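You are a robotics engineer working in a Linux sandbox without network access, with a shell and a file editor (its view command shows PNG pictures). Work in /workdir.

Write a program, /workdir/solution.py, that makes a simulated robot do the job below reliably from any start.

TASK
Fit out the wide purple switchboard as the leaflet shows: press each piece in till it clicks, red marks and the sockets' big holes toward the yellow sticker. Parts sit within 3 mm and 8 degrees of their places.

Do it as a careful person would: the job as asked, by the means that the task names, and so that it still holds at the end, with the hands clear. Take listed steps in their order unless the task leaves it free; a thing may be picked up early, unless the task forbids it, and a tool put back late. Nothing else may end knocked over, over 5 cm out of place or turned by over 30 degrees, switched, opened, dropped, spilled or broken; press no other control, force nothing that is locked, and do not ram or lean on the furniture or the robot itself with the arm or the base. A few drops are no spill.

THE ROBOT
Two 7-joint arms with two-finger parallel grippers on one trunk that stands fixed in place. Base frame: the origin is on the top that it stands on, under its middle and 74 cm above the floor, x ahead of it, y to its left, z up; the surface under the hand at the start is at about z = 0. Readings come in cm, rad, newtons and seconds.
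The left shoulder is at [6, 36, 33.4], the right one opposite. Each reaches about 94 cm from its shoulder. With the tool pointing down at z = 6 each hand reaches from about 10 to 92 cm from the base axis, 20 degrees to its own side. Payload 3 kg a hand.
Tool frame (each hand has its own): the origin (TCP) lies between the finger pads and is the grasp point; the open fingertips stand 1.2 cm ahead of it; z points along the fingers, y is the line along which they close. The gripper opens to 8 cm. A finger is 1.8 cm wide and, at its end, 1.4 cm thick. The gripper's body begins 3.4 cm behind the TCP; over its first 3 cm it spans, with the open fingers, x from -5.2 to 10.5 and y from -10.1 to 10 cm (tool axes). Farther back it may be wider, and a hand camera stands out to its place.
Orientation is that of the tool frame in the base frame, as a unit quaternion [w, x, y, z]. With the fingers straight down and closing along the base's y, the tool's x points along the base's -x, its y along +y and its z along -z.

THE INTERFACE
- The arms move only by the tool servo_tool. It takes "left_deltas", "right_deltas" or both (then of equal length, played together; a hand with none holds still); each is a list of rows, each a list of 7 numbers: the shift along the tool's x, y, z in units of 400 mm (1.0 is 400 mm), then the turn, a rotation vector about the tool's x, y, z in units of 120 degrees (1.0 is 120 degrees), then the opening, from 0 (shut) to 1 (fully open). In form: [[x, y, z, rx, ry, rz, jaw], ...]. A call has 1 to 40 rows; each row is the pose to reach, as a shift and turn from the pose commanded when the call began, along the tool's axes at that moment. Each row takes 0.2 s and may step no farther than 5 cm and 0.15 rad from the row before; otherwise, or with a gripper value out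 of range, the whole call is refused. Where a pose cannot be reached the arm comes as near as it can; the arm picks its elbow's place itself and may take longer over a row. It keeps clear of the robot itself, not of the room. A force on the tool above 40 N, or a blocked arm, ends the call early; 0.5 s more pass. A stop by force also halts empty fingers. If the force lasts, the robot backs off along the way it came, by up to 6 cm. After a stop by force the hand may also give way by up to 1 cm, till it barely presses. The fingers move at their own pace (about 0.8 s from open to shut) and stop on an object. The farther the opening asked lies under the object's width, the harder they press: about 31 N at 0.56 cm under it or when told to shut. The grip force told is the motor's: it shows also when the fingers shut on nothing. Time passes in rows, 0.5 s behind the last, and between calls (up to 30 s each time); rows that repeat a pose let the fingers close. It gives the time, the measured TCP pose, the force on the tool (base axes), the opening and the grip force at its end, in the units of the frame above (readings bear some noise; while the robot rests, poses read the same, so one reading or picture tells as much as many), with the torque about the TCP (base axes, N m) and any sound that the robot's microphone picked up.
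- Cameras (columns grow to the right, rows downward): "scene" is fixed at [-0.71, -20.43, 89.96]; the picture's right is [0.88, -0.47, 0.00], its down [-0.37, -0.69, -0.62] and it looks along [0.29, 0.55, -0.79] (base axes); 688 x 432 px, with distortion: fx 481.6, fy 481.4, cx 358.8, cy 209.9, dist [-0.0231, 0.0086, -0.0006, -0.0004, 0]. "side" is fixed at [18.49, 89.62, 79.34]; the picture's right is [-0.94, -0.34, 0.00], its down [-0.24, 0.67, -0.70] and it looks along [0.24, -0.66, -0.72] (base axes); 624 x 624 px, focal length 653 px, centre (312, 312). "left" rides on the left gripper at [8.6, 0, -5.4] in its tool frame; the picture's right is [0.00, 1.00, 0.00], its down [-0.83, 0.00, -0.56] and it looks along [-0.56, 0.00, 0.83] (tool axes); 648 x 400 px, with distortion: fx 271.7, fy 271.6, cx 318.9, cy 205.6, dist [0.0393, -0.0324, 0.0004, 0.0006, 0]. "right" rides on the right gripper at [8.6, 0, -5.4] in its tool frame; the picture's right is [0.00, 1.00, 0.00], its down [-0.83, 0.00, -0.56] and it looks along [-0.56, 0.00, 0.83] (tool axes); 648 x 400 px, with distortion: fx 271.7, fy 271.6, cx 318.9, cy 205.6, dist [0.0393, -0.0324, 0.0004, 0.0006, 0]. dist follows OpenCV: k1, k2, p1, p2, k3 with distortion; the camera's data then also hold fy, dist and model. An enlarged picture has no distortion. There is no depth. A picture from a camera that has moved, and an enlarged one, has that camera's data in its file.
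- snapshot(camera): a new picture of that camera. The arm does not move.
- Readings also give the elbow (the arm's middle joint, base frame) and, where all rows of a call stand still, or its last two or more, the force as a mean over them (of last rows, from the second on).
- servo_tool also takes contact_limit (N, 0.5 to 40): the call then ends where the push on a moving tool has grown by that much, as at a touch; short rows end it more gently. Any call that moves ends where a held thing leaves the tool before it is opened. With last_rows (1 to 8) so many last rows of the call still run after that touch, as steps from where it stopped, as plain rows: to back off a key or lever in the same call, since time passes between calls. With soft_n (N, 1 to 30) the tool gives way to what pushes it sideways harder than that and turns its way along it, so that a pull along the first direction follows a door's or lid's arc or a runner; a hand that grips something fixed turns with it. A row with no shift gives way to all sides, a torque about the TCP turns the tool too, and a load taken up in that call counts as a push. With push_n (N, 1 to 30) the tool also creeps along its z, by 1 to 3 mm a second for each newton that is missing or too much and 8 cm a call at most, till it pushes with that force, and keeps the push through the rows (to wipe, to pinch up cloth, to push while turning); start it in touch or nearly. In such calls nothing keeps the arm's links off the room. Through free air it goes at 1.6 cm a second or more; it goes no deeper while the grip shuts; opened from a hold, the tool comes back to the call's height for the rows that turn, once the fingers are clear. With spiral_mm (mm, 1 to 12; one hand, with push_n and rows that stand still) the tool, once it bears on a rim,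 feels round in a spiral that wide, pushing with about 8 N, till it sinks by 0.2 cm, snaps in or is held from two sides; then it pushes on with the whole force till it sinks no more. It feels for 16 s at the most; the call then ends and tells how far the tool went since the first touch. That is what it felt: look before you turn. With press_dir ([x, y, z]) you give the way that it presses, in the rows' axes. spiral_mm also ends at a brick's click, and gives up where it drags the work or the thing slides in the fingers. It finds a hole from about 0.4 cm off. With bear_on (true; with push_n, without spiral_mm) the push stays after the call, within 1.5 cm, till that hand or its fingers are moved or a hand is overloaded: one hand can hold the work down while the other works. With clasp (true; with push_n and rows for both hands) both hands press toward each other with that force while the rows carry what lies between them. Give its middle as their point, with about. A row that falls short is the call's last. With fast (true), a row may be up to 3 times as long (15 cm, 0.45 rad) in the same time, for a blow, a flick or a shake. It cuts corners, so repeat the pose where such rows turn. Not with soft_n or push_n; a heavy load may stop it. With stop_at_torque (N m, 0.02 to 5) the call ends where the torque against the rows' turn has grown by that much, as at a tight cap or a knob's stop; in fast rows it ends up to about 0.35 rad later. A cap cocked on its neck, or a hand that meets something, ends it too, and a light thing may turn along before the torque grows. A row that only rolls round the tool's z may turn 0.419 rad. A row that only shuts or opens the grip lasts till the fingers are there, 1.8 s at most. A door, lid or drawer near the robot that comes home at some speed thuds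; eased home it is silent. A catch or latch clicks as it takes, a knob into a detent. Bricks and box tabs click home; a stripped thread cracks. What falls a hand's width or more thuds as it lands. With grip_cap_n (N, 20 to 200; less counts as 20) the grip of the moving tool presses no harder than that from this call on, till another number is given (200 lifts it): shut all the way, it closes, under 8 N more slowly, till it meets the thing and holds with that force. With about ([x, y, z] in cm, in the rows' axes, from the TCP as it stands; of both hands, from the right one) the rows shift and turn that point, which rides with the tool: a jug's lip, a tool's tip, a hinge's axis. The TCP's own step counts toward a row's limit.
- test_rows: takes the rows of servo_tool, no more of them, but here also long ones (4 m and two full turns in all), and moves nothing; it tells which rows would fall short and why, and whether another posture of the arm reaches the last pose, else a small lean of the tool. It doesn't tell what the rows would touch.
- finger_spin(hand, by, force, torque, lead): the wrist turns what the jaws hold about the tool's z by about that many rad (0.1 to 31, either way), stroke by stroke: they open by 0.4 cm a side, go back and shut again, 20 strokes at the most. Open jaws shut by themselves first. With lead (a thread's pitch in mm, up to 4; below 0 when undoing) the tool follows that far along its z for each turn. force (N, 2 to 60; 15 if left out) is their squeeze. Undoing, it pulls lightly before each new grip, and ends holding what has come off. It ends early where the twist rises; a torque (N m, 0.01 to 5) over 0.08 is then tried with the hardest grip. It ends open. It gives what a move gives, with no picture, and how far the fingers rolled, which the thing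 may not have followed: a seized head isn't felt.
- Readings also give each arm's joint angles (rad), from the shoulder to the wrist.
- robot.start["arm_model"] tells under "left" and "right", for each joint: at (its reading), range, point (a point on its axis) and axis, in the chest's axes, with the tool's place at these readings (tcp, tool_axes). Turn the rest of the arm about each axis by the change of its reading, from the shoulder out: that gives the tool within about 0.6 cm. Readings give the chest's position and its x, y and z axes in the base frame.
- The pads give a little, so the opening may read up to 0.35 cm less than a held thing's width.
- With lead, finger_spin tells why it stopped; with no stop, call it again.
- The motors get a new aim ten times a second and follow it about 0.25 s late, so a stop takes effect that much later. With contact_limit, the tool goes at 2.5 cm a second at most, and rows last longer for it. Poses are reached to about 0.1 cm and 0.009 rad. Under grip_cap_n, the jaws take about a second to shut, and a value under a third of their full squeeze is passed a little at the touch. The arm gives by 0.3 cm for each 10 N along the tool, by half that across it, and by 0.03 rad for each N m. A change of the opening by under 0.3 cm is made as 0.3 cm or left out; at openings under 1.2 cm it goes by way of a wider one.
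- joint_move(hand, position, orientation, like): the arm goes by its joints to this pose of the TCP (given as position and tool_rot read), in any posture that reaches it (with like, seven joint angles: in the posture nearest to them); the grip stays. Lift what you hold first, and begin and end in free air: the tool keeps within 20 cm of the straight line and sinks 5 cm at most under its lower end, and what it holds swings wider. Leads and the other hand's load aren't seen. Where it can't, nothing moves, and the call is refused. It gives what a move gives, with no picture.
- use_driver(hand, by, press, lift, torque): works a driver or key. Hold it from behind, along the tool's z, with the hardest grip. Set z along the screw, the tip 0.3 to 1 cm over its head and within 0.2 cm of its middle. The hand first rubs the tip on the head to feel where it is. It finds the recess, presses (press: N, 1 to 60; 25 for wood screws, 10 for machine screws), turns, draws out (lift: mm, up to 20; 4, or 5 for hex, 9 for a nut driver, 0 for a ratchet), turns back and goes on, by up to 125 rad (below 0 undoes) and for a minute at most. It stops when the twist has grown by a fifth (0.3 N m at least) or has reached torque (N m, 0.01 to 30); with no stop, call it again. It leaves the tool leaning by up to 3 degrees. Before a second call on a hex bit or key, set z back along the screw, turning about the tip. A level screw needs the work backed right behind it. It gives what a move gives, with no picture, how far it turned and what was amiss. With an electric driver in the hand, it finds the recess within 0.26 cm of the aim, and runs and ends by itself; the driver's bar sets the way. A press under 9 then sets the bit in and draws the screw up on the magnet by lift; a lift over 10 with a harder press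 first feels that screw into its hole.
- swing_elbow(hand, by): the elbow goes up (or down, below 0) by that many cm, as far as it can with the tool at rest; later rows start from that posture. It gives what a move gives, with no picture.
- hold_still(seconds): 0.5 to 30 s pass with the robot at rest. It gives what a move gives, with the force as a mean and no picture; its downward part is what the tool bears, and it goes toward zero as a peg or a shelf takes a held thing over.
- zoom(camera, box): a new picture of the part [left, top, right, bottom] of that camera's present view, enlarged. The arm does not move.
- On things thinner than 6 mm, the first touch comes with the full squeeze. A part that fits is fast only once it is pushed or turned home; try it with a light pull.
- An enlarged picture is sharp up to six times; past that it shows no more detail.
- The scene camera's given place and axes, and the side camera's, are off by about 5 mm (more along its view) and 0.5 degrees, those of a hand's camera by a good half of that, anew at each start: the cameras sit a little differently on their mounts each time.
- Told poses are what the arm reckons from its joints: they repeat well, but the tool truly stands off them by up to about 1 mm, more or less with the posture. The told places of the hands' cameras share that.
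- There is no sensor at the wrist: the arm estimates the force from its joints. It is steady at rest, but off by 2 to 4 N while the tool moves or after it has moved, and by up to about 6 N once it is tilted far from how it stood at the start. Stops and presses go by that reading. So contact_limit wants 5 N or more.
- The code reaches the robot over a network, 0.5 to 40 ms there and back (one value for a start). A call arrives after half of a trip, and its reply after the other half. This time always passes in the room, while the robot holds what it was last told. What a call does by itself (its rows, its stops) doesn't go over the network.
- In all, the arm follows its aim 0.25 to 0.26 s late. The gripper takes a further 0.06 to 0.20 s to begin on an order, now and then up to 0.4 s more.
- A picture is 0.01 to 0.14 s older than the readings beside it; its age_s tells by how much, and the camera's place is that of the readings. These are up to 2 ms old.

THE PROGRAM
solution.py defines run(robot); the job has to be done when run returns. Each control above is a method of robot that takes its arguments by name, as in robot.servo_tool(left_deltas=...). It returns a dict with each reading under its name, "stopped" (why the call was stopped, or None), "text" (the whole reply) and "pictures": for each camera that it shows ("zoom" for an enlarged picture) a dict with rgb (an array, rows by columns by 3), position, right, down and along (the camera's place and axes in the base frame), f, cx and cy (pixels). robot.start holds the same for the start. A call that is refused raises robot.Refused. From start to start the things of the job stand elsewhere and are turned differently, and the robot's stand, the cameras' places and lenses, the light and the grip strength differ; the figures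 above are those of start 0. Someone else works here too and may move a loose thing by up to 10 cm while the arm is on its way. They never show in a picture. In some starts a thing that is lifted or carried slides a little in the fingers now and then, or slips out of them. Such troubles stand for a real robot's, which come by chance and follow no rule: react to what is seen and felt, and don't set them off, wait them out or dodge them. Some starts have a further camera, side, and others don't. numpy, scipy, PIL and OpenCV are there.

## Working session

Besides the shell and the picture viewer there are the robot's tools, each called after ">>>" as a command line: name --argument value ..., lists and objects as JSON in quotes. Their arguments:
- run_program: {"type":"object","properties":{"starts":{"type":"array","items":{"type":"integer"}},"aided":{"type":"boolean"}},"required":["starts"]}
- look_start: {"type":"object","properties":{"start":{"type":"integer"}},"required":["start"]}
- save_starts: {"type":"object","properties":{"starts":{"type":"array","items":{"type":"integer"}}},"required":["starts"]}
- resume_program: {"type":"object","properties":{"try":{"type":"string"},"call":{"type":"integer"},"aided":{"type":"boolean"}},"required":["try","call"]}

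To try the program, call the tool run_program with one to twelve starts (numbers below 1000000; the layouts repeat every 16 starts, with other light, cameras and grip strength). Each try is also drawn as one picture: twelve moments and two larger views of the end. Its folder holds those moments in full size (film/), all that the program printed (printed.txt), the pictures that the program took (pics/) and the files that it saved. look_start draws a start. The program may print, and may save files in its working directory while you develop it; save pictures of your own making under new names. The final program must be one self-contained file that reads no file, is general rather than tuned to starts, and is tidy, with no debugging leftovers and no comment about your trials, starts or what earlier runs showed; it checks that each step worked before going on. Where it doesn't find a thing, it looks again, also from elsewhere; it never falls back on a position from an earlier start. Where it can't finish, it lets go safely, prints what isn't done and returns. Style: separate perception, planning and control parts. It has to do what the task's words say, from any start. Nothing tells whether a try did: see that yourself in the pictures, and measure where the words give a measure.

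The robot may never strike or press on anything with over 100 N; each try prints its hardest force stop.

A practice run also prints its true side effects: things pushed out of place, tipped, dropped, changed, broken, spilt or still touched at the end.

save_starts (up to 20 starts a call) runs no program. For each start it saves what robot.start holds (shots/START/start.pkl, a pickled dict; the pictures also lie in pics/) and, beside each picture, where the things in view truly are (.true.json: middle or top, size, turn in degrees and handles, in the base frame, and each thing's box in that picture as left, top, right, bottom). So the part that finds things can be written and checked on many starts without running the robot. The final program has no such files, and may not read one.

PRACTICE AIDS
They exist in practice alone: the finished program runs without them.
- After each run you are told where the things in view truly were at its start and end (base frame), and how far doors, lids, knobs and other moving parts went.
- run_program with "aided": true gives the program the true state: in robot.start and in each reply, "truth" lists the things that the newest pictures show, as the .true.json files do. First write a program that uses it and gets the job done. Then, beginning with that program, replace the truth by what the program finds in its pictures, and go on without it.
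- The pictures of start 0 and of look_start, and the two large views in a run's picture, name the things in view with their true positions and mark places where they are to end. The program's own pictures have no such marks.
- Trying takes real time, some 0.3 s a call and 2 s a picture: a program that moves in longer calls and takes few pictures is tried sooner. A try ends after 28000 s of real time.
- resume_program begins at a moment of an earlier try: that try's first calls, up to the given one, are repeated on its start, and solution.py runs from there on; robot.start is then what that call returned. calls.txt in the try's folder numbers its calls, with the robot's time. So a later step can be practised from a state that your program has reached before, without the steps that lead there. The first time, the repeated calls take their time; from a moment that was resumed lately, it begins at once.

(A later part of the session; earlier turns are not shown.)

```bash
cd /workdir; cat src/h_hand.py src/i_job.py
```

```text
# ======================================================================================================
# Control: one arm with its gripper and camera
# ======================================================================================================

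SHIFT_UNIT, TURN_UNIT, MOST_ROWS = 40.0, 120 * DEG, 40
GENTLE = 12    # N; the push at which a move near the work stops


class Setback(Exception):
    """A step did not go as planned."""


class Lost(Setback):
    """The room is not as the program knows it."""


class Slipped(Lost):
    """A part has left the fingers."""


class Hand:
    def __init__(self, robot, name):
        self.robot, self.name = robot, name
        self.camera = View(robot.start["pictures"][name])
        self.mount, self.calibrated = np.eye(4), False
        self.way_out = []
        self.read(robot.start)
        self.jaw = min(self.opening, FULL_OPENING)

    def read(self, reply):
        w, x, y, z = reply[self.name + "_tool_rot"]
        self.tool = pose(reply[self.name + "_position"], Rotation.from_quat([x, y, z, w]).as_matrix())
        self.posture = np.array(reply[self.name + "_joint angles"])
        self.opening = reply[self.name + "_opening"]
        self.force = np.array(reply[self.name + "_wrist_force"])
        self.heard = str(reply.get("heard") or "")

    def play(self, poses, **options):
        """Takes the tool through the poses, one a row. Tells whether it got to the end without a stop."""
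        for done in range(0, len(poses), MOST_ROWS):
            steps = inverse(self.tool) @ np.array(poses[done:done + MOST_ROWS])
            rows = np.c_[steps[:, :3, 3] / SHIFT_UNIT, rotvec(steps[:, :3, :3]) / TURN_UNIT,
                         np.full(len(steps), self.jaw / FULL_OPENING)]
            try:
                reply = self.robot.servo_tool(**{self.name + "_deltas": rows.tolist()}, **options)
            except self.robot.Refused as refusal:
                raise Setback(f"a move of the {self.name} hand was refused: {refusal}") from refusal
            if self.stopped(reply):
                return False
            if not self.is_at(poses[done + len(steps) - 1], 3, 6 * DEG):
                raise Setback(f"the {self.name} hand fell short")
        return True

    def stopped(self, reply):
        """Takes in the reply to a move and tells whether the move was cut short."""
        self.read(reply)
        if "left the tool" in (reply["stopped"] or "") and self.jaw == 0:
            self.jaw = max(self.opening, 0.5)
            self.read(self.robot.hold_still(seconds=2))
            raise Slipped(f"a part slipped out of the {self.name} hand")
        return bool(reply["stopped"])

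    def way(self, *targets, step=3.0):
        """Rows along straight lines from the tool through the targets."""
        poses = [self.tool]
        for target in targets:
            distance, angle = apart(poses[-1], target)
            shares = np.linspace(0, 1, int(max(distance / step, angle / 0.12)) + 2)[1:]
            poses += [between(poses[-1], target, share) for share in shares]
        return poses[1:]

    def move(self, *targets):
        """Goes through the targets, which should be clear of everything."""
        for way in (targets, targets[-1:]):
            if not self.play(self.way(*way) + [targets[-1]]):
                raise Setback(f"the {self.name} hand met something on its way")
            if self.is_at(targets[-1]):
                return
        raise Setback(f"the {self.name} hand fell short")

    def is_at(self, target, distance=0.5, angle=3 * DEG):
        return alike(self.tool, target, distance, angle)

    def withdraw(self):
        """Goes back out the way that it came in."""
        way = [target for target in self.way_out if target[2, 3] > self.tool[2, 3] + 0.3]
        if way:
            self.move(*way)
        self.way_out = []

    def holds(self):
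        return self.jaw == 0 and self.opening > 0.6

    def feel_toward(self, *targets, limit, step):
        """Creeps through the targets till something pushes back. Tells whether it did."""
        return not self.play(self.way(*targets, step=step), contact_limit=limit)

    def set_opening(self, opening):
        self.jaw = min(opening, FULL_OPENING)
        self.play([self.tool])

    def lower_and_let_go(self):
        """Sets what it holds on whatever lies straight below."""
        self.way_out = [raised(self.tool, max(TRAVEL_HEIGHT - self.tool[2, 3], 0))]
        self.feel_toward(raised(self.tool, 1.5 - self.tool[2, 3]), limit=7, step=0.3)
        self.set_opening(self.opening + 1)

    def jump(self, posture, tool):
        x, y, z, w = Rotation.from_matrix(tool[:3, :3]).as_quat().tolist()
        reply = self.robot.joint_move(hand=self.name, position=tool[:3, 3].tolist(), orientation=[w, x, y, z],
                                      like=posture.tolist())
        if self.stopped(reply):
            raise Setback(f"the {self.name} arm was stopped: {reply['stopped']}")

    def pixels(self, points):
        """Where the points lie in the whole picture of the hand's camera."""
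        return self.camera.project(carry(self.camera.frame @ inverse(self.tool @ CAMERA @ self.mount), points))

    def zoom(self, box):
        picture = self.robot.zoom(camera=self.name, box=[int(round(edge)) for edge in box])["pictures"]["zoom"]
        view = View(picture, self.mount)
        self.tool = view.told @ inverse(CAMERA)
        return view

    def look(self, points):
        """A picture enlarged round the points."""
        size = self.camera.size
        pixels = np.clip(self.pixels(points), 0, size)
        half = size / 2 * np.clip((np.ptp(pixels, axis=0) + 12) / size, 1 / 6, 1).max()
        middle = np.clip((pixels.min(0) + pixels.max(0)) / 2, half, size - half)
        return self.zoom(np.r_[middle - half, middle + half])

    def look_all_over(self):
        half = self.camera.size / 2
        return [self.zoom(np.r_[corner, corner + half + 8]) for corner in grid((0, 1), (0, 1)) * (half - 8)]

    def fingers(self):
        return self.tool, finger_boxes(self.opening)

    def calibrate(self):
        """Finds how the camera sits on its mount from where it sees the open fingers."""
        mount = camera_mount(self.look(carry(self.tool, grid((-1, 1), (-6, 6), (-0.7, 1.2)))), self.opening)
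        self.calibrated = mount is not None
        if self.calibrated:
            self.mount = mount


# ======================================================================================================
# Control: the job
# ======================================================================================================

VIEWPOINTS = np.array([(32, -6, 52), (32, 42, 52), (43, 18, 50), (43, 54, 50), (43, -18, 50), (22, 14, 50),
                       (22, 58, 52), (22, -16, 52)], float)
CLEARANCE = 0.5       # between a part and the rim while it is lined up
PROBES = ((0, 0), (0, 0), (0.13, 0), (-0.13, 0), (0, 0.13), (0, -0.13), (0.26, 0), (-0.26, 0))
PRESSES = (28, 33, 37)
ATTEMPTS = 10         # setbacks in a row after which the job is given up


class Job:
    def __init__(self, robot):
        self.robot = robot
        self.hands = {name: Hand(robot, name) for name in OTHER}
        self.world = World()
        self.planner = Planner(robot.start, self.world)
        self.working = "right"
        self.surveys = 0

    def postures(self):
        return {name: hand.posture for name, hand in self.hands.items()}

    # ---- Getting about

    def travel(self, hand, goal, transfer=None):
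        """Brings the arm to the posture; transfer is that of the part it holds."""
        held = (transfer.part.kind, transfer.grasp.held) if transfer else ()
        room = self.planner.room(hand.name, self.hands[OTHER[hand.name]].posture, [transfer.part] if transfer else ())
        for refusals in range(5):
            if abs(hand.posture - goal).max() < 0.12:
                return
            paths = room.paths(hand.posture, goal, bulk_of(hand.opening, *held))
            path = next(itertools.islice(paths, refusals, None), None)
            if path is None:
                break
            with contextlib.suppress(self.robot.Refused):
                for posture in path:
                    hand.jump(posture, room.chain.forward(posture)[0][0])
                return
        raise Setback(f"the {hand.name} arm finds no free way")

    def take_up_position(self, name, posture, idle):
        self.travel(self.hands[OTHER[name]], idle)
        self.travel(self.hands[name], posture)
        self.working = name
        return self.hands[name]

    def rise(self):
        """Lifts both hands from where they start to above everything on the top."""
        for hand in self.hands.values():
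            lifted = raised(hand.tool, 3)
            hand.jaw = FULL_OPENING
            x, y, z = lifted[:3, 3]
            hand.move(lifted, pose((min(x, 48), y, max(z, 42)), lifted[:3, :3]))
            hand.calibrate()

    # ---- Looking

    def look_down_from(self, point):
        """Views of the top and the fingers in them, or None if no hand gets there."""
        viewpoint = self.planner.viewpoint(point, self.postures())
        if viewpoint is None:
            return None
        hand = self.take_up_position(*viewpoint)
        if hand.jaw < FULL_OPENING:
            hand.set_opening(FULL_OPENING)
        if not hand.calibrated:
            hand.calibrate()
        return hand.look_all_over(), hand.fingers()

    def look_round(self, point):
        """Close views of the point from above and from three sides."""
        inward = unit((WORK_MIDDLE - point) * (1, 1, 0))
        eyes = point + np.array([(0, 23), (6, 24), (0, 32), (12, 27), (12, 38)]) @ [inward, Z]
        viewpoint = first(self.planner.viewpoint(eye, self.postures()) for eye in eyes)
        if viewpoint is None:
            return []
        hand, views = self.take_up_position(*viewpoint), []
        room, middle = self.planner.room(hand.name, viewpoint[2]), hand.tool
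        hand.jaw = FULL_OPENING
        for shift in np.array([(0, 0, 0), (-4, 8, 0), (-4, -8, 0), (8, 0, 0)]):
            tool = pose(middle[:3, :3] @ CAMERA[:3, :3] @ rot(2, -np.pi / 2) @ shift) @ middle
            if (room.hand_gap([between(middle, tool, 0.5), tool], bulk_of(FULL_OPENING)) > 1.5
                    and room.best_posture([middle, tool], hand.posture)[1] < np.inf):
                with contextlib.suppress(Setback):
                    hand.play(hand.way(middle, tool) + [tool])
                views.append(hand.look(point + grid((-5.5, 5.5), (-5.5, 5.5), [0])))
        return views

    def overviews(self):
        """Looks down from one point after another. Once the board and the leaflets are found, it yields
        each time the new views with the things that hide some of them, and all that it has seen."""
        sights, told = [], 0
        self.surveys += 1
        for point in VIEWPOINTS + 2 * (self.surveys > 1) * rot(2, 2.4 * self.surveys)[:, 0]:
            with contextlib.suppress(Setback):
                sights += filter(None, [self.look_down_from(point)])
            if len(sights) > max(told, 1) and (told or self.find_large_things(sights)):
                things = self.planner.fixed_things() + self.world.large_things()
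                yield [(views, [fingers] + things) for views, fingers in sights[told:]], sights
                told = len(sights)
        if not told:
            raise Lost("the switchboard and its leaflet are not to be seen")

    def survey(self):
        """Finds the board, the leaflets and the loose parts, from as many points as that takes."""
        world, parts = self.world, []
        for new, sights in self.overviews():
            parts += [part for views, screens in new for part in find_parts(views, screens)]
            world.loose = likeliest(parts, [place.kind for place in world.open_places()])
            world.clutter = find_clutter(sights, self.planner.fixed_things(), world)
            if not world.missing_kinds() and all(part.score > SURE for part in world.loose):
                return

    def search(self):
        """Checks that the things are where they were, and looks for the parts that are not."""
        world, leads, examined = self.world, [], []
        for new, sights in self.overviews():
            if len(new) == len(sights):
                for part in list(world.loose):
                    if part.stray or has_gone(part, new):
                        world.lose(part, part.middle)
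                leads = [Part(BLANK, pose(point), 0.45) for point in world.last_seen]
            for views, screens in new if world.missing_kinds() else ():
                leads += find_leads(views, screens + world.small_things(), world)
            for lead in sorted(leads, key=lambda lead: -lead.score):
                fresh = all(np.linalg.norm((lead.middle - point)[:2]) > 2 for point in examined)
                if world.missing_kinds() and fresh and len(examined) < 2 * len(sights) and lead.score > 0.15:
                    examined.append(lead.middle)
                    self.examine(lead.middle)
            if not world.missing_kinds():
                world.last_seen = []
                return

    def examine(self, point):
        """Looks closely for a missing part near the point, whichever way it lies, and notes it."""
        world, views = self.world, []
        with contextlib.suppress(Setback):
            views = self.look_round(point)
        if len(views) > 1:
            parts = [part_astray(kind, point, views, world) for kind in world.missing_kinds()]
            parts = [part for part in parts if part.score > 0.55 and not is_known(part, world)]
            world.loose += sorted(parts, key=lambda part: part.score)[-1:]

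    def find_large_things(self, sights):
        fits = [find_board(views, self.world.fitted, [fingers]) for views, fingers in sights]
        board = max(filter(None, fits), key=lambda fit: fit.seen, default=None)
        leaflets = find_leaflets(sights)
        if board and leaflets:
            self.world.board, self.world.leaflets = on_the_top(board.frame), leaflets
        return bool(board and leaflets)

    def review(self, hand, part):
        """Looks closely at the part and what lies round it, and notes where they are."""
        world = self.world
        views = [hand.look(part.kind.bounds(part.frame, 5))]
        screens = [hand.fingers(), *world.large_things()]
        if part.stray:
            seen = stray_again(part, views, screens)
        else:
            seen = part_near(part.kind, part.frame, views, 2, 20 * DEG, screens)
        if seen.kind is not part.kind or seen.score < 0.4 and (part.stray or seen.outline < 0.6):
            world.lose(part, part.middle)
            raise Lost(f"the {part.kind.name} is not where it was")
        part.frame = seen.frame
        for other in world.loose:
            if other is not part and not other.stray and views[0].shows(other.frame[:3, 3]):
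                seen = part_near(other.kind, other.frame, views, 1, 0, screens)
                if seen.kind is other.kind and seen.score > LIKELY:
                    other.frame = seen.frame

    def sight_board(self, view, screens):
        """Finds the board in a view of most of it."""
        for reach, swing in ((1.5, 2 * DEG), (11, 20 * DEG)):
            fit = board_near(on_the_top(self.world.board), self.world.fitted, [view], reach, swing, screens)
            if fit.support > 0.65 and fit.seen > 60:
                self.world.board = fit.frame
                return
        raise Lost("the switchboard is not where it was")

    def track_board(self, view, screens):
        fit = board_tracked(self.world.board, self.world.fitted, view, screens)
        if fit.support < 0.5 or fit.seen < 20:
            raise Lost("the switchboard is not where it was")
        self.world.board = fit.frame

    def sight_held(self, hand, kind, hold, around):
        """How the part sits in the fingers, from a picture that also takes in these points, with that picture."""
        view = hand.look(np.r_[kind.bounds(hand.tool @ hold, 1), around])
        fit = part_in_hand(kind, hold, view, hand.opening)
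        if fit.support < 0.45:
            raise Setback(f"the {kind.name} does not sit in the fingers as it should")
        return inverse(hand.tool) @ fit.frame, view, [hand.fingers(), (fit.frame, kind.shape.boxes)]

    # ---- Moving a part

    def come_in(self, hand, stop, end, limit=GENTLE):
        """Goes from above the stop to the pose end. Tells whether the hand met something."""
        hand.way_out = [stop.hover, stop.above]
        if hand.feel_toward(stop.above, stop.hover, limit=GENTLE, step=0.5):
            raise Lost(f"something is in the way of the {hand.name} hand")
        return hand.feel_toward(end, limit=limit, step=0.3)

    def approach(self, transfer):
        """Goes to above the part. Gives the transfer as it stands after a close look."""
        hand, part = self.take_up_position(transfer.name, transfer.pick.posture, transfer.idle), transfer.part
        self.review(hand, part)
        transfer = self.planner.renewed(transfer, hand.posture)
        if transfer is None:
            raise Setback(f"the {part.kind.name} has to be taken in another way")
        if abs(hand.posture - transfer.pick.posture).max() > 0.6:
            self.travel(hand, transfer.pick.posture)
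        return transfer

    def take(self, hand, transfer):
        pick, grasp, part = transfer.pick, transfer.grasp, transfer.part
        hand.set_opening(pick.opening)
        if self.come_in(hand, pick, pick.tool):
            raise Lost(f"the fingers met something beside the {part.kind.name}")
        if not hand.is_at(pick.tool):
            raise Setback(f"the {hand.name} hand does not reach the {part.kind.name}")
        hand.set_opening(0)
        if not grasp.width - 0.45 < hand.opening < grasp.span + 0.25:
            hand.set_opening(pick.opening)
            raise Lost(f"the fingers did not close on the {part.kind.name}")
        hand.withdraw()

    def set_down(self, hand, transfer):
        """Puts the held part on the top. If it lay astray, a look tells how it has come to rest."""
        drop, part = transfer.drop, transfer.part
        self.travel(hand, drop.posture, transfer)
        self.come_in(hand, drop, raised(drop.tool, -0.1), limit=7)
        if hand.tool[2, 3] > drop.tool[2, 3] + 1:
            self.world.clutter = np.vstack([self.world.clutter, transfer.target[:3, 3]])
            raise Lost("the spot for the part is not bare")
        hand.set_opening(drop.opening)
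        hand.withdraw()
        stray, part.frame = part.stray, transfer.target
        if stray:
            self.world.lose(part, part.middle)
            self.examine(part.middle)

    def bring_to_board(self, hand, transfer):
        """Carries the part to above its place. Gives the transfer for the board as found, and the hold."""
        kind, hold = transfer.part.kind, transfer.grasp.held
        for _ in range(3):
            self.travel(hand, transfer.drop.posture, transfer)
            planned = self.world.board
            hold, view, screens = self.sight_held(hand, kind, hold, carry(planned, grid((-14, 14), (-8, 8), [0])))
            self.sight_board(view, screens)
            if alike(planned, self.world.board, 1.5, 4 * DEG):
                return transfer, hold
            transfer = self.planner.onward(transfer)
            if transfer is None:
                break
        raise Lost("the switchboard has moved")

    def set_in(self, hand, transfer, hold):
        """Lines the part up with its place and lowers it into it."""
        kind = transfer.part.kind

        def tool_for(height, offset=(0, 0)):
            tool = self.world.board @ raised(transfer.target, height) @ inverse(hold)
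            return tool @ pose((*offset, 0))

        stop = replace(transfer.drop, hover=tool_for(kind.sink + HOVER))
        if self.come_in(hand, stop, tool_for(kind.sink + CLEARANCE + 0.2)):
            raise Lost(f"the {kind.name} met something above its place")
        offsets = list(PROBES)
        for _ in range(2 * len(PROBES)):
            hold, view, screens = self.sight_held(hand, kind, hold, self.round_about(transfer.place))
            self.track_board(view, screens)
            lined_up = tool_for(kind.sink + CLEARANCE, offsets[0])
            if not hand.is_at(lined_up, 0.45, 2.5 * DEG):
                hand.feel_toward(lined_up, limit=GENTLE, step=0.3)
                continue
            entry = self.planner.entry_depth(transfer, hold)
            entered = tool_for(kind.sink - entry, offsets.pop(0))
            met = hand.feel_toward(lined_up, lined_up, entered, limit=7, step=0.12)
            if met and hand.tool[2, 3] < tool_for(kind.sink - 0.2)[2, 3]:
                met = hand.feel_toward(entered, limit=14, step=0.08)
            if not met or hand.tool[2, 3] < tool_for(kind.sink - min(entry - 0.1, 0.6))[2, 3]:
                return
            if not offsets:
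                break
            hand.move(raised(hand.tool, lined_up[2, 3] - hand.tool[2, 3]))
        raise Setback(f"the {kind.name} does not go into its place")

    def round_about(self, place):
        return carry(self.world.board, grid((-6, 6), (-6, 6), [0]) + (*place.point[:2], 0))

    def height_in_place(self, hand, transfer):
        """How far above its seat the part stands in its place."""
        kind, seat = transfer.part.kind, self.world.board @ transfer.target
        view = hand.look(self.round_about(transfer.place))
        self.track_board(view, [hand.fingers(), (raised(seat, 0.3), kind.shape.boxes)])
        seat = self.world.board @ transfer.target
        fit = part_in_place(kind, seat, view, [hand.fingers(), *self.world.large_things()])
        if fit.support < 0.45 or not stands_in(kind, seat, fit.frame):
            raise Lost(f"the {kind.name} does not stand in its place")
        error = inverse(seat) @ fit.frame
        return error[2, 3] + max(tilt_of(error) - 3 * DEG, 0) * max(kind.size) / 2

    def press_home(self, hand, transfer):
        """Presses on the part in its place with the fingertips till it clicks."""
        kind, turn = transfer.part.kind, inverse(transfer.grasp.held)[:3, :3]
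        fingertip = pose((-0.8 * np.sign(transfer.grasp.pitch), 0, TIP))

        def tool_for(height):
            return self.world.board @ transfer.target @ pose(Z * (kind.crown + height), turn) @ inverse(fingertip)

        height = self.height_in_place(hand, transfer)
        for force in PRESSES:
            hand.set_opening(kind.straddle)
            hand.feel_toward(tool_for(height + 1), tool_for(height + 0.25), limit=GENTLE, step=0.4)
            hand.feel_toward(tool_for(-1.2 - force / 30), limit=force, step=0.08)
            clicked = "snap" in hand.heard or "click" in hand.heard
            hand.jaw = transfer.drop.opening
            hand.move(tool_for(2.3))
            before, height = height, self.height_in_place(hand, transfer)
            if height < 0.06 or clicked and height < min(0.2, before):
                self.world.loose.remove(transfer.part)
                self.world.fitted.append(transfer.place)
                return
        raise Setback(f"the {kind.name} does not click home")

    def fit(self, hand, transfer):
        """Brings the held part to its place, lets it go there and presses it home."""
        transfer, hold = self.bring_to_board(hand, transfer)
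        self.set_in(hand, transfer, hold)
        hand.set_opening(transfer.drop.opening)
        hand.move(raised(hand.tool, 1.8))
        self.press_home(hand, transfer)

    def fit_as_it_stands(self, hand, transfer):
        self.planner.pressed.append(transfer.place)
        self.take_up_position(transfer.name, transfer.drop.posture, transfer.idle)
        hand.set_opening(transfer.drop.opening)
        view = hand.look(carry(self.world.board, grid((-14, 14), (-8, 8), [0])))
        self.sight_board(view, [hand.fingers(), *self.world.small_things()])
        self.come_in(hand, transfer.drop, raised(transfer.drop.tool, 1.5))
        self.press_home(hand, transfer)

    def carry_out(self, transfer):
        hand, stop, touched = self.hands[transfer.name], transfer.pick or transfer.drop, not transfer.pick
        try:
            if transfer.pick:
                transfer, touched = self.approach(transfer), True
                self.take(hand, transfer)
                stop = transfer.drop
                (self.fit if transfer.place else self.set_down)(hand, transfer)
            else:
                self.fit_as_it_stands(hand, transfer)
            hand.withdraw()
        except Setback as setback:
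            if not isinstance(setback, Slipped):
                self.planner.failures.append((transfer.name, stop.tool))
            if touched:
                self.free_hand(hand, transfer)
            raise

    def free_hand(self, hand, transfer):
        """Backs out of whatever the hand was doing and puts down what it holds."""
        for _ in range(3):
            if not hand.holds():
                break
            with contextlib.suppress(Setback):
                hand.withdraw()
                way = self.planner.aside(transfer)
                if way:
                    return self.set_down(hand, way)
        if hand.holds():
            with contextlib.suppress(Setback):
                hand.lower_and_let_go()
        self.world.lose(transfer.part, self.resting_point(hand.tool[:3, 3]))
        with contextlib.suppress(Setback):
            hand.withdraw()

    def resting_point(self, point):
        """Where a part that is let go at the point comes down."""
        aboard = (abs(carry(inverse(self.world.board), point)[:2]) < np.divide(BOARD_SIZE[:2], 2)).all()
        return np.r_[point[:2], 1 + BOARD_SIZE[2] * aboard]

    # ---- The whole

    def do_step(self, step):
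        """Fills the places of one step of the leaflet."""
        setbacks, moves, unsure = 0, 0, False
        while places := [place for place in step if place not in self.world.fitted]:
            fitted = len(self.world.fitted)
            try:
                if unsure or self.world.missing_kinds() and self.world.last_seen:
                    self.search()
                transfer = self.planner.next_transfer(places, self.postures(), self.working)
                if transfer is None:
                    raise Lost(f"no {places[0].kind.name} is to be seen where it can be taken")
                self.carry_out(transfer)
                unsure = False
            except Setback as setback:
                print(f"Setback: {setback}.")
                setbacks, unsure = setbacks + 1, isinstance(setback, Lost)
            setbacks, moves = (0, 0) if len(self.world.fitted) > fitted else (setbacks, moves + 1)
            if setbacks == ATTEMPTS or moves == 3 * ATTEMPTS:
                raise Setback(f"the {places[0].kind.name} cannot be brought to its place")

    def do(self):
        self.rise()
        self.survey()
        for step in LEAFLET_STEPS:
            self.do_step(step)

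    def clear_hands(self):
        for name, hand in self.hands.items():
            with contextlib.suppress(Setback):
                hand.withdraw()
                self.travel(hand, self.planner.idle_posture(name))


def run(robot):
    job = Job(robot)
    try:
        job.do()
    except (Setback, robot.Refused) as trouble:
        print(f"Stopping: {trouble}.")
    job.clear_hands()
    missing = [place.kind.name for place in job.world.open_places()]
    print("Not fitted: " + ", ".join(missing) + "." if missing else "All parts are fitted.")
```

View /workdir/runs/039_start62/film.png

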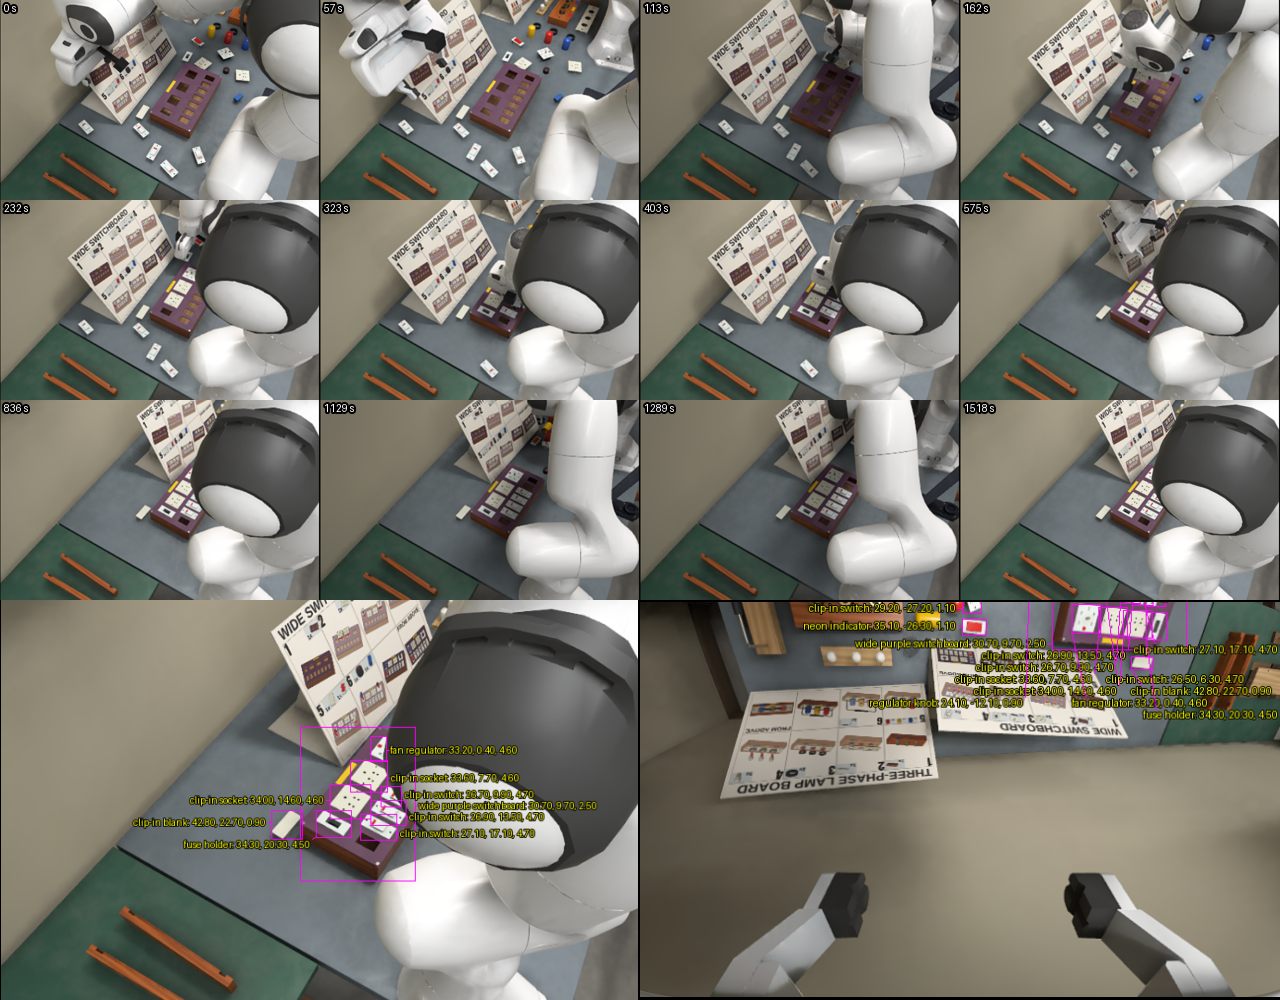

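```bash
cd /workdir; grep -n -i "leaflet" runs/039_start62/debug.txt | cut -c1-260 | head; cat dev/x_debug.py; grep -n -i leaflet runs/039_start62/printed.txt | head
```

```text
29:      leaflets [array([47.37, -1.19]), array([ 48.78, -55.2 ])] (18.6s)


# ---------------- development logging ----------------
import time as _time, pickle as _pickle, traceback as _tb
np.set_printoptions(precision=2, suppress=True, linewidth=200)
_LOG = open('debug.txt', 'w'); _T0 = _time.time(); _N = [0, 0.0]; _VIEWS = {}
def _log(*a):
    print(f'[{_N[0]:4d} t{_N[1]:6.1f} r{_time.time()-_T0:5.0f}]', *a, file=_LOG, flush=True)
def _d(F): return f'{F[:3,3]} y{yaw_of(F)/DEG:.1f} t{tilt_of(F)/DEG:.1f}'
_Q = {}; _JUMPS = []
def _jump(kw, rep):
    _JUMPS.append(dict(kw, call=_N[0], before=dict(_Q), after=rep and rep[kw['hand'] + '_joint angles'])); _pickle.dump(_JUMPS, open('jumps.pkl', 'wb'))
class _Robot:
    def __init__(s, r): s.r = r; s.start = r.start; s.Refused = r.Refused
    def __getattr__(s, k):
        f = getattr(s.r, k)
        def g(**kw):
            _N[0] += 1
            try: rep = f(**kw)
            except s.r.Refused as e:
                _log('   REFUSED', k, e, np.array(kw.get('position', [])), np.array(kw.get('like', [])))
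                if k == 'joint_move': _jump(kw, None)
                raise
            if k == 'joint_move': _jump(kw, rep)
            if k != 'zoom': _Q.update({n: rep[n + '_joint angles'] for n in OTHER})
            if k != 'zoom':
                _N[1] = rep.get('time', _N[1])
                n = kw.get('hand') or ('left' if 'left_deltas' in kw else 'right')
                rows = kw.get(n + '_deltas', [])
                _log('     ', k[:5], n[0], len(rows), {a: b for a, b in kw.items() if a in ('contact_limit', 'push_n', 'spiral_mm')} or '', np.array(rep[n + '_position']), 'F', np.array(rep[n + '_wrist_force']), 'o', rep[n + '_opening'], rep['stopped'] or '', rep.get('heard') or '', 'q', np.array(rep[n + '_joint angles']))
            return rep
        return g
def _wrap(owner, name, show):
    f = getattr(owner, name) if not isinstance(owner, dict) else owner[name]
    def g(*a, **k):
        t = _time.process_time()
        r = f(*a, **k)
        m = show(r, *a, **k)
        if m: _log(name, m, f'({_time.process_time()-t:.1f}s)')
        return r
    if isinstance(owner, dict): owner[name] = g
    else: setattr(owner, name, g)
def _keep(v, h, *a, **k):
    name = f'z{_N[0]:04d}'
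    cv2.imwrite(name + '.jpg', v.rgb[..., ::-1].astype(np.uint8), [cv2.IMWRITE_JPEG_QUALITY, 97])
    _VIEWS[name] = dict(told=v.told, focal=v.focal, middle=v.middle, mount=h.mount, tool=h.tool, opening=h.opening, hand=h.name)
    _pickle.dump(_VIEWS, open('views.pkl', 'wb'))
def _fit(r, *a, **k): return r and f'{_d(r.frame)} sup {r.support:.2f} n {r.seen:.0f}'
def _gr(g): return f'PINCH {g.span:.1f}' if isinstance(g, Pinch) else f'w {g.width:.1f} p{g.pitch/DEG:.0f} r{g.roll/DEG:.0f} o{g.offset:.1f} sh{g.shallow}'
_G = globals()
_wrap(Hand, 'zoom', _keep)
_wrap(Hand, 'calibrate', lambda r, h: f'{h.name} {h.calibrated} {h.mount[:3,3]}')
_wrap(_G, 'part_in_hand', _fit); _wrap(_G, 'part_in_place', _fit); _wrap(_G, 'board_near', _fit); _wrap(_G, 'board_tracked', _fit)
_wrap(Job, 'survey', lambda r, j: _d(j.world.board) + ''.join(f'\n      {p.kind.name} {_d(p.frame)} {p.score:.2f}' for p in j.world.loose) + f'\n      leaflets {[l[:2,3] for l in j.world.leaflets]}')
_wrap(Job, 'review', lambda r, j, h, p: f'{p.kind.name} {_d(p.frame)}')
_wrap(Job, 'sight_held', lambda r, j, h, kind, hold, a: f'hold {r[0][:3,3]} moved {(r[0]-hold)[:3,3]} turn {rotvec(r[0][:3,:3]@hold[:3,:3].T)/DEG}')
_wrap(Job, 'height_in_place', lambda r, j, h, t: f'{t.part.kind.name} {r:.3f}')
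_wrap(Planner, 'next_transfer', lambda r, p, places, *a: '=========== ' + (f'{r.part.kind.name} {(r.place or places[0]).point} {r.name} from {_d(r.part.frame)} cost {r.cost:.1f} grasp {r.grasp.cost:.1f} {_gr(r.grasp)} ' + (('direct' if r.pick else 'PRESS') if r.place else 'STAGE ' + _d(r.target)) if r else 'NONE'))
_wrap(_G, 'part_astray', lambda r, kind, point, views, s: f'{kind.name} near {point} views {len(views)}: {_d(r.frame)} score {r.score:.2f} sup {r.outline:.2f}')
_wrap(_G, 'find_leads', lambda r, *a: ' '.join(f'{l.score:.2f}{l.middle.round(0)}' for l in sorted(r, key=lambda l: -l.score)[:4]))
_wrap(_G, 'has_gone', lambda r, p, s: r and f'{p.kind.name} {_d(p.frame)}')
_wrap(Job, 'search', lambda r, j: f'missing {[k.name for k in j.world.missing_kinds()]}')
_si = Setback.__init__
def _init(s, *a): _log('!!!!!! SETBACK', *a); _si(s, *a)
Setback.__init__ = _init
_run = run
def run(robot):
    try: _run(_Robot(robot))
    except Exception:
        _log(_tb.format_exc()); print('CRASH', _tb.format_exc()[-120:])
    _log('END')

ATTEMPTS = 7
_print = print
def print(*a, **k):
    if not str(a[0]).startswith('Setback'): _print(*a, **k)
_search = Job.search
def _capped(self):
    if _time.time() - _T0 > 2700: raise self.robot.Refused('test time is up')
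    _search(self)
Job.search = _capped
```

```bash
cd /workdir; cat src/e_find.py | head -260
```

```text
# ======================================================================================================
# Perception: finding the things
# ======================================================================================================

def camera_mount(view, opening):
    """The mount that puts the fingers' pads where the view shows them, or None."""
    tool, pads, axes = view.told @ inverse(CAMERA), pad_shape(opening), view.told[:3, :3]
    frames = [pose(depth * axes[:, 2]) @ tool for depth in span(1.8, 0.2)]
    fits = [refine(pads, frame, [view], [1] * 3 + [0.004] * 3, (0.25, 0.15, 0.08, 0.04, 0.04), prior=tool)
            for frame in sweep(pads, frames, grid(span(1.2, 0.1), span(1.2, 0.1), [0]) @ axes.T, [view], 0.1)]
    fit = max(fits, key=lambda fit: fit.seen)
    return inverse(view.told) @ tool @ inverse(fit.frame) @ view.frame if fit.support > 0.75 else None


def ramp(value, zero, one):
    return np.clip((value - zero) / (one - zero), 0, 1)


def hue(rgb, tint):
    """How much of the tint the colours have, whatever their brightness."""
    return rgb @ (tint - tint.mean()).astype(np.float32) / (rgb.mean(-1) + 10)


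def visible(points, view, screens):
    seen = view.shows(points)
    for frame, boxes in screens:
        seen &= ~hidden(points, view.eye, frame, boxes, 0.1).any(1)
    return seen


def colours(points, views, screens):
    return np.concatenate([view.colour(points)[visible(points, view, screens)] for view in views])


def likeness(kind, frame, views, screens=()):
    """0 to 1: how well the worst of the kind's spots has its colour; of the red ones, which may glare, the best."""
    found = {name: colours(carry(frame, spots), views, screens) for name, spots in kind.spots.items()}
    if not all(map(len, found.values())):
        return 0.0
    white = np.percentile(found["pale"], 80, axis=0) + 1 if "pale" in found else np.full(3, 150.0)
    worst = ramp(abs(hue(white, BLUE)), 0.7, 0.45) * ramp(abs(hue(white, PURPLE)), 0.3, 0.2)
    for name, rgb in found.items():
        rgb = 150 * rgb / white
        red, blue, light = hue(rgb, RED), hue(rgb, BLUE), rgb.mean(1) / 150
        grey = ramp(abs(red), 0.45, 0.25)
        marked = ramp(red, 0.1, 0.45)
        scores = {"red": 0.8 * marked.max() + 0.2 * marked.mean(), "blue": ramp(blue, 0.2, 0.6),
                  "dark": grey * ramp(light, 0.95, 0.6), "grey": grey,
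                  "pale": np.minimum(ramp(light, 0.35, 0.75), ramp(abs(red), 0.3, 0.1))}
        worst = min(worst, scores[name].min())
    return float(worst)


def stands_out(kind, frame, views, screens):
    """0 to 1: whether the face differs from what lies round it, on every side that shows but one."""
    if kind is KNOB:
        return 1.0
    steps, half = [], np.r_[kind.size, 0] / 2
    for out in (X, Y, -X, -Y):
        rim = Z * kind.top + half * out + span(0.6, 0.3)[:, None] * half * np.cross(Z, out)
        inside, outside = (colours(carry(frame, rim + offset * out), views, screens) for offset in (-0.22, 1.0))
        if len(inside) and len(outside):
            inside, outside = np.median(inside, axis=0), np.median(outside, axis=0)
            steps.append((inside - outside) @ (BLUE if kind is FUSE else PALE) / (inside.mean() + 10))
    scores = ramp(np.sort(steps), 0.03, 0.15)
    return float(scores[1] * (0.6 + 0.4 * scores[0])) if len(steps) > 2 else 0.0


SURE, LIKELY = 0.6, 0.3                     # scores of a part that is found, and of one worth a closer look
LYING = (1, 1, 0.001, 0.001, 0.001, 0.3)    # the doubt in the pose of a thing that stands on a known level


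def lookalikes(kind):
    """The kinds with the same outline, this one first."""
    return [kind] + [other for other in KINDS if other is not kind and (other.size, other.top) == (kind.size, kind.top)]


def recognise(kind, frame, views, screens=(), doubt=LYING):
    """The part whose outline is near the frame. Its colours tell whether it is of another kind or turned round."""
    reaches = (0.4, 0.25, 0.15, 0.1)
    frame = refine(kind.shape, frame, views, doubt, reaches, screens).frame
    options = [(other, frame @ turn) for other in lookalikes(kind) for turn in other.turns()]
    looks = [likeness(*option, views, screens) for option in options]
    kind, frame = options[np.argmax(looks) if max(looks) > looks[0] + 0.1 else 0]
    fit = refine(kind.shape, frame, views, doubt, reaches[1:], screens)
    looks = likeness(kind, fit.frame, views, screens) * stands_out(kind, fit.frame, views, screens)
    outline = fit.support * ramp(fit.seen, 8, 20)
    return Part(kind, fit.frame, outline * looks, outline)


def part_near(kind, frame, views, reach, swing, screens=(), doubt=LYING):
    """The part that lies within reach and swing of where one of this kind is expected."""
    step = max(reach / 10, 0.15)
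    frames = [frame @ level((0, 0, 0), yaw) for yaw in span(swing, 10 * DEG)]
    starts = sweep(kind.shape, frames, grid(span(reach, step), span(reach, step), [0]), views, step, screens, keep=3)
    parts = [recognise(kind, start, views, screens, doubt) for start in starts]
    return max(parts, key=lambda part: part.score + part.outline)


def pointing(kind, fit, view):
    """The fit; that of a knob turned to the line through the middle of its red mark."""
    if kind is not KNOB:
        return fit
    across, along = span(0.56, 0.02), np.arange(0.25, 1.05, 0.02)
    points = carry(fit.frame, grid(across, along, [KNOB.top])).reshape(len(across), len(along), 3)
    red = view.at(view.project(points)) @ RED
    low, high = np.percentile(red, (10, 87))
    red = ramp((red - low) / (high - low + 1e-6), 0.25, 0.75) + 1e-9
    middles = across @ red / red.sum(0)
    slope, offset = np.polyfit(along, middles, 1)
    straight = np.std(middles - slope * along - offset) < 0.015 and abs(slope) < 0.4
    return replace(fit, frame=fit.frame @ pose(turn=rot(2, -np.arctan(slope)))) if straight else fit


def part_in_hand(kind, hold, view, opening):
    """The fit of the held part, which may have slid along the pads or turned between them."""
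    tool = view.told @ inverse(CAMERA)
    axes, screens, expected = tool[:3, :3], [(tool, finger_boxes(opening))], tool @ hold
    doubt = (0.3, 0.015, 0.3, 0.012, 0.05, 0.3 if kind is KNOB else 0.012)
    slides = grid(span(0.9, 0.1), [0], span(0.7, 0.1)) @ axes.T
    starts = sweep(kind.silhouette, [expected], slides, [view], 0.1, screens)
    fits = [refine(kind.silhouette, start, [view], doubt, (0.15, 0.1, 0.06, 0.04, 0.04), screens, axes, expected)
            for start in [expected] + starts]
    return pointing(kind, max(fits, key=lambda fit: fit.seen * (1 - 0.15 * apart(fit.frame, expected)[0])), view)


def part_in_place(kind, seat, view, screens):
    """The fit of a part that stands in its place, however deep; if that is poor, of one that leans in it."""
    doubt = (0.04, 0.04, 1, 0.02, 0.02, 0.2 if kind is KNOB else 0.03)
    best = max((refine(kind.body, raised(seat, height), [view], doubt, (0.12, 0.08, 0.04, 0.04), screens)
                for height in np.arange(0, kind.sink, 0.12)), key=lambda fit: fit.support)
    if best.support > 0.65:
        return pointing(kind, best, view)
    starts = [raised(seat, kind.sink - depth) @ pose(turn=rot(axis, lean * DEG))
              for depth, axis, lean in itertools.product((0.3, 0.55, 0.8), (0, 1), (-10, 10))]
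    leaning = max((refine(kind.body, start, [view], (0.1, 0.1, 0.5, 0.1, 0.1, 0.05), (0.25, 0.15, 0.08, 0.04), screens)
                   for start in starts), key=lambda fit: fit.support)
    return pointing(kind, leaning if leaning.support > best.support + 0.15 else best, view)


def on_the_top(board):
    return level((*board[:2, 3], BOARD_SIZE[2]), yaw_of(board))


def board_near(frame, fitted, views, reach, swing, screens=()):
    """The fit of the board within reach and swing of the frame."""
    shape, step = assembly(tuple(fitted)), max(reach / 12, 0.2)
    frames = [frame @ level((0, 0, 0), yaw) for yaw in span(swing, 2 * DEG)]
    starts = sweep(shape, frames, grid(span(reach, step), span(reach, step), [0]), views, step, screens, keep=2)
    doubt, reaches = (2, 2, 0.3, 0.008, 0.008, 0.1), [r for r in (0.6, 0.4, 0.2, 0.1, 0.06, 0.04) if r <= 2 * step]
    return max((refine(shape, start, views, doubt, reaches, screens) for start in starts), key=lambda fit: fit.seen)


def board_tracked(frame, fitted, view, screens):
    """The fit of the board, which may have slid a little since the same camera saw it whole."""
    doubt = (0.3, 0.3, 0.04, 0.002, 0.002, 0.02)
    return refine(assembly(tuple(fitted)), frame, [view], doubt, (0.3, 0.2, 0.1, 0.06, 0.04), screens)


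class Overhead:
    """The views from one point, laid flat onto a level plane."""
    CORNER, EXTENT = np.array([-8.0, -45.0]), np.array([80, 125])

    def __init__(self, views, height, cell):
        self.eye, self.cell = views[0].eye, cell
        xs, ys = (low + np.arange(0, extent, cell) for low, extent in zip(self.CORNER, self.EXTENT))
        self.points = grid(xs, ys, [height]).reshape(len(xs), len(ys), 3)
        self.rgb = np.zeros(self.points.shape, np.float32)
        for view in views:
            smooth = cv2.GaussianBlur(view.rgb, (0, 0), 0.4 * cell * view.focal[0] / (self.eye[2] - height))
            inside = view.shows(self.points, 0)
            self.rgb[inside] = view.at(view.project(self.points), smooth)[inside]

    def under(self, point, top, level_height):
        """Where a thing stands on that level if its top, this high over it, shows at the point."""
        stretch = (level_height + top - self.eye[2]) / (point[..., 2:] - self.eye[2])
        return self.eye + (point - self.eye) * stretch - Z * top

    def peaks(self, score, least, spacing):
        reach = 2 * int(spacing / self.cell) + 1
        found = np.argwhere((score >= cv2.dilate(score, np.ones((reach, reach)))) & (score > least))
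        return sorted(map(tuple, found), key=lambda index: -score[index])

    def blobs(self, tint, radius, least):
        """Points that have more of the tint than their surroundings."""
        near, far = (cv2.GaussianBlur(hue(self.rgb, tint), (0, 0), r / self.cell) for r in (radius, 5 * radius))
        return [self.points[index] for index in self.peaks(near - far, least, 2)]

    def rectangles(self, signal, size, least):
        """Middles and yaws of the rectangles of this size in which the signal is higher than round them."""
        side = int(np.hypot(*signal.shape))
        middle = np.array(signal.shape[::-1]) / 2
        smooth = cv2.GaussianBlur(signal, (0, 0), 1)
        best, yaws = np.zeros_like(signal), np.zeros_like(signal)
        for yaw in range(0, 90, 5):
            warp = cv2.getRotationMatrix2D(middle, -yaw, 1)
            warp[:, 2] += side / 2 - middle
            image = cv2.warpAffine(smooth, warp, (side, side))
            slopes = [cv2.Sobel(image, cv2.CV_32F, *order, scale=1 / 8) for order in ((0, 1), (1, 0))]
            steep = cv2.magnitude(*slopes)
            rises = [slope * slope * slope / (steep * steep * (steep + 0.04) + 1e-9) for slope in slopes]
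            for quarter in (0, 1):
                rows, columns = np.roll(size, quarter) / self.cell
                lines = (cv2.blur(rises[0], (int(0.4 * columns) * 2 + 1, 1)),
                         cv2.blur(rises[1], (1, int(0.4 * rows) * 2 + 1)))
                sides = [sign * np.roll(lines[axis], sign * round(length / 2), axis)
                         for axis, length in enumerate((rows, columns)) for sign in (1, -1)]
                score = sum(sides) / 6 + functools.reduce(np.minimum, sides) / 3
                score = cv2.warpAffine(score, warp, signal.shape[::-1], flags=cv2.WARP_INVERSE_MAP | cv2.INTER_LINEAR)
                yaws[score > best] = (yaw + 90 * quarter) * DEG
                best = np.maximum(best, score)
        return [(self.points[index], yaws[index]) for index in self.peaks(best, least, min(size) / 2)]


def find_board(views, fitted, screens):
    plan = Overhead(views, BOARD_SIZE[2], 0.5)
    outlines = plan.rectangles(hue(plan.rgb, PURPLE), BOARD_SIZE[:2], 0.2)[:2]
    fits = [board_near(level(point, yaw + half_turn), fitted, views, 1.5, 4 * DEG, screens)
            for point, yaw in outlines for half_turn in (0, np.pi)]
    return max((fit for fit in fits if fit.support > 0.5), key=lambda fit: fit.seen, default=None)


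def find_leaflets(sights):
    """The poses of the leaflets that stand along the far side of the top."""
    views, screens = [view for views, _ in sights for view in views], [fingers for _, fingers in sights]
    fits, shifts, lean = [], grid(span(12, 0.8), span(8, 0.8), [0]), pose(turn=rot(0, LEAFLET_SLOPE))
    for y in range(-64, 100, 16):
        frames = [level((50, y, 0), yaw - np.pi / 2) @ lean for yaw in span(9 * DEG, 3 * DEG)]
        fits += [refine(LEAFLET, frame, views, (3, 3, 0.01, 0.003, 0.003, 0.1), (1.5, 1, 0.8), screens, slack=0.4)
                 for frame in sweep(LEAFLET, frames, shifts, views, 0.8, screens, keep=1)]
    leaflets = []
    for fit in sorted(fits, key=lambda fit: -fit.seen * fit.support):
        if fit.support > 0.55 and fit.seen > 25 and all(apart(fit.frame, other)[0] > 40 for other in leaflets):
            face = carry(fit.frame, grid(span(20, 1), np.arange(1, 32), [0]))
            before = carry(fit.frame, grid(span(20, 1), [0], [0])) - 3 * X
            sheet, ground = (colours(points, views, screens) @ PALE for points in (face, before))
            if len(sheet) and len(ground) and np.median(sheet) > 1.16 * np.median(ground):
                leaflets.append(fit.frame)
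    return leaflets


def find_parts(views, screens, height=0.0):
    """The parts that stand on the level of this height. screens are the known things that hide some of it."""
    plan = Overhead(views, height + 1.9, 0.14)
    parts = []

    def showing(point):
        shown = [view for view in views if view.shows(point + span(3, 3)[:, None] * (1, 1, 0), 0).any()]
        return shown if any(visible(point[None], view, screens)[0] for view in shown) else []

    light = np.log(plan.rgb[..., 1] + 20)
    for kinds in ((BLANK,), (SOCKET, REGULATOR)):
        for (point, yaw), kind in itertools.product(plan.rectangles(light, kinds[0].size, 0.3)[:40], kinds):
            if showing(point):
                frame = level(plan.under(point, kind.top, height), yaw)
                parts.append(recognise(kind, frame, showing(point), screens))
    plates = [part for part in parts if part.score > LIKELY]
    for kind, points, swing in ((KNOB, plan.blobs(RED, 0.2, 0.12), 0), (FUSE, plan.blobs(BLUE, 0.6, 0.2), np.pi / 2)):
```

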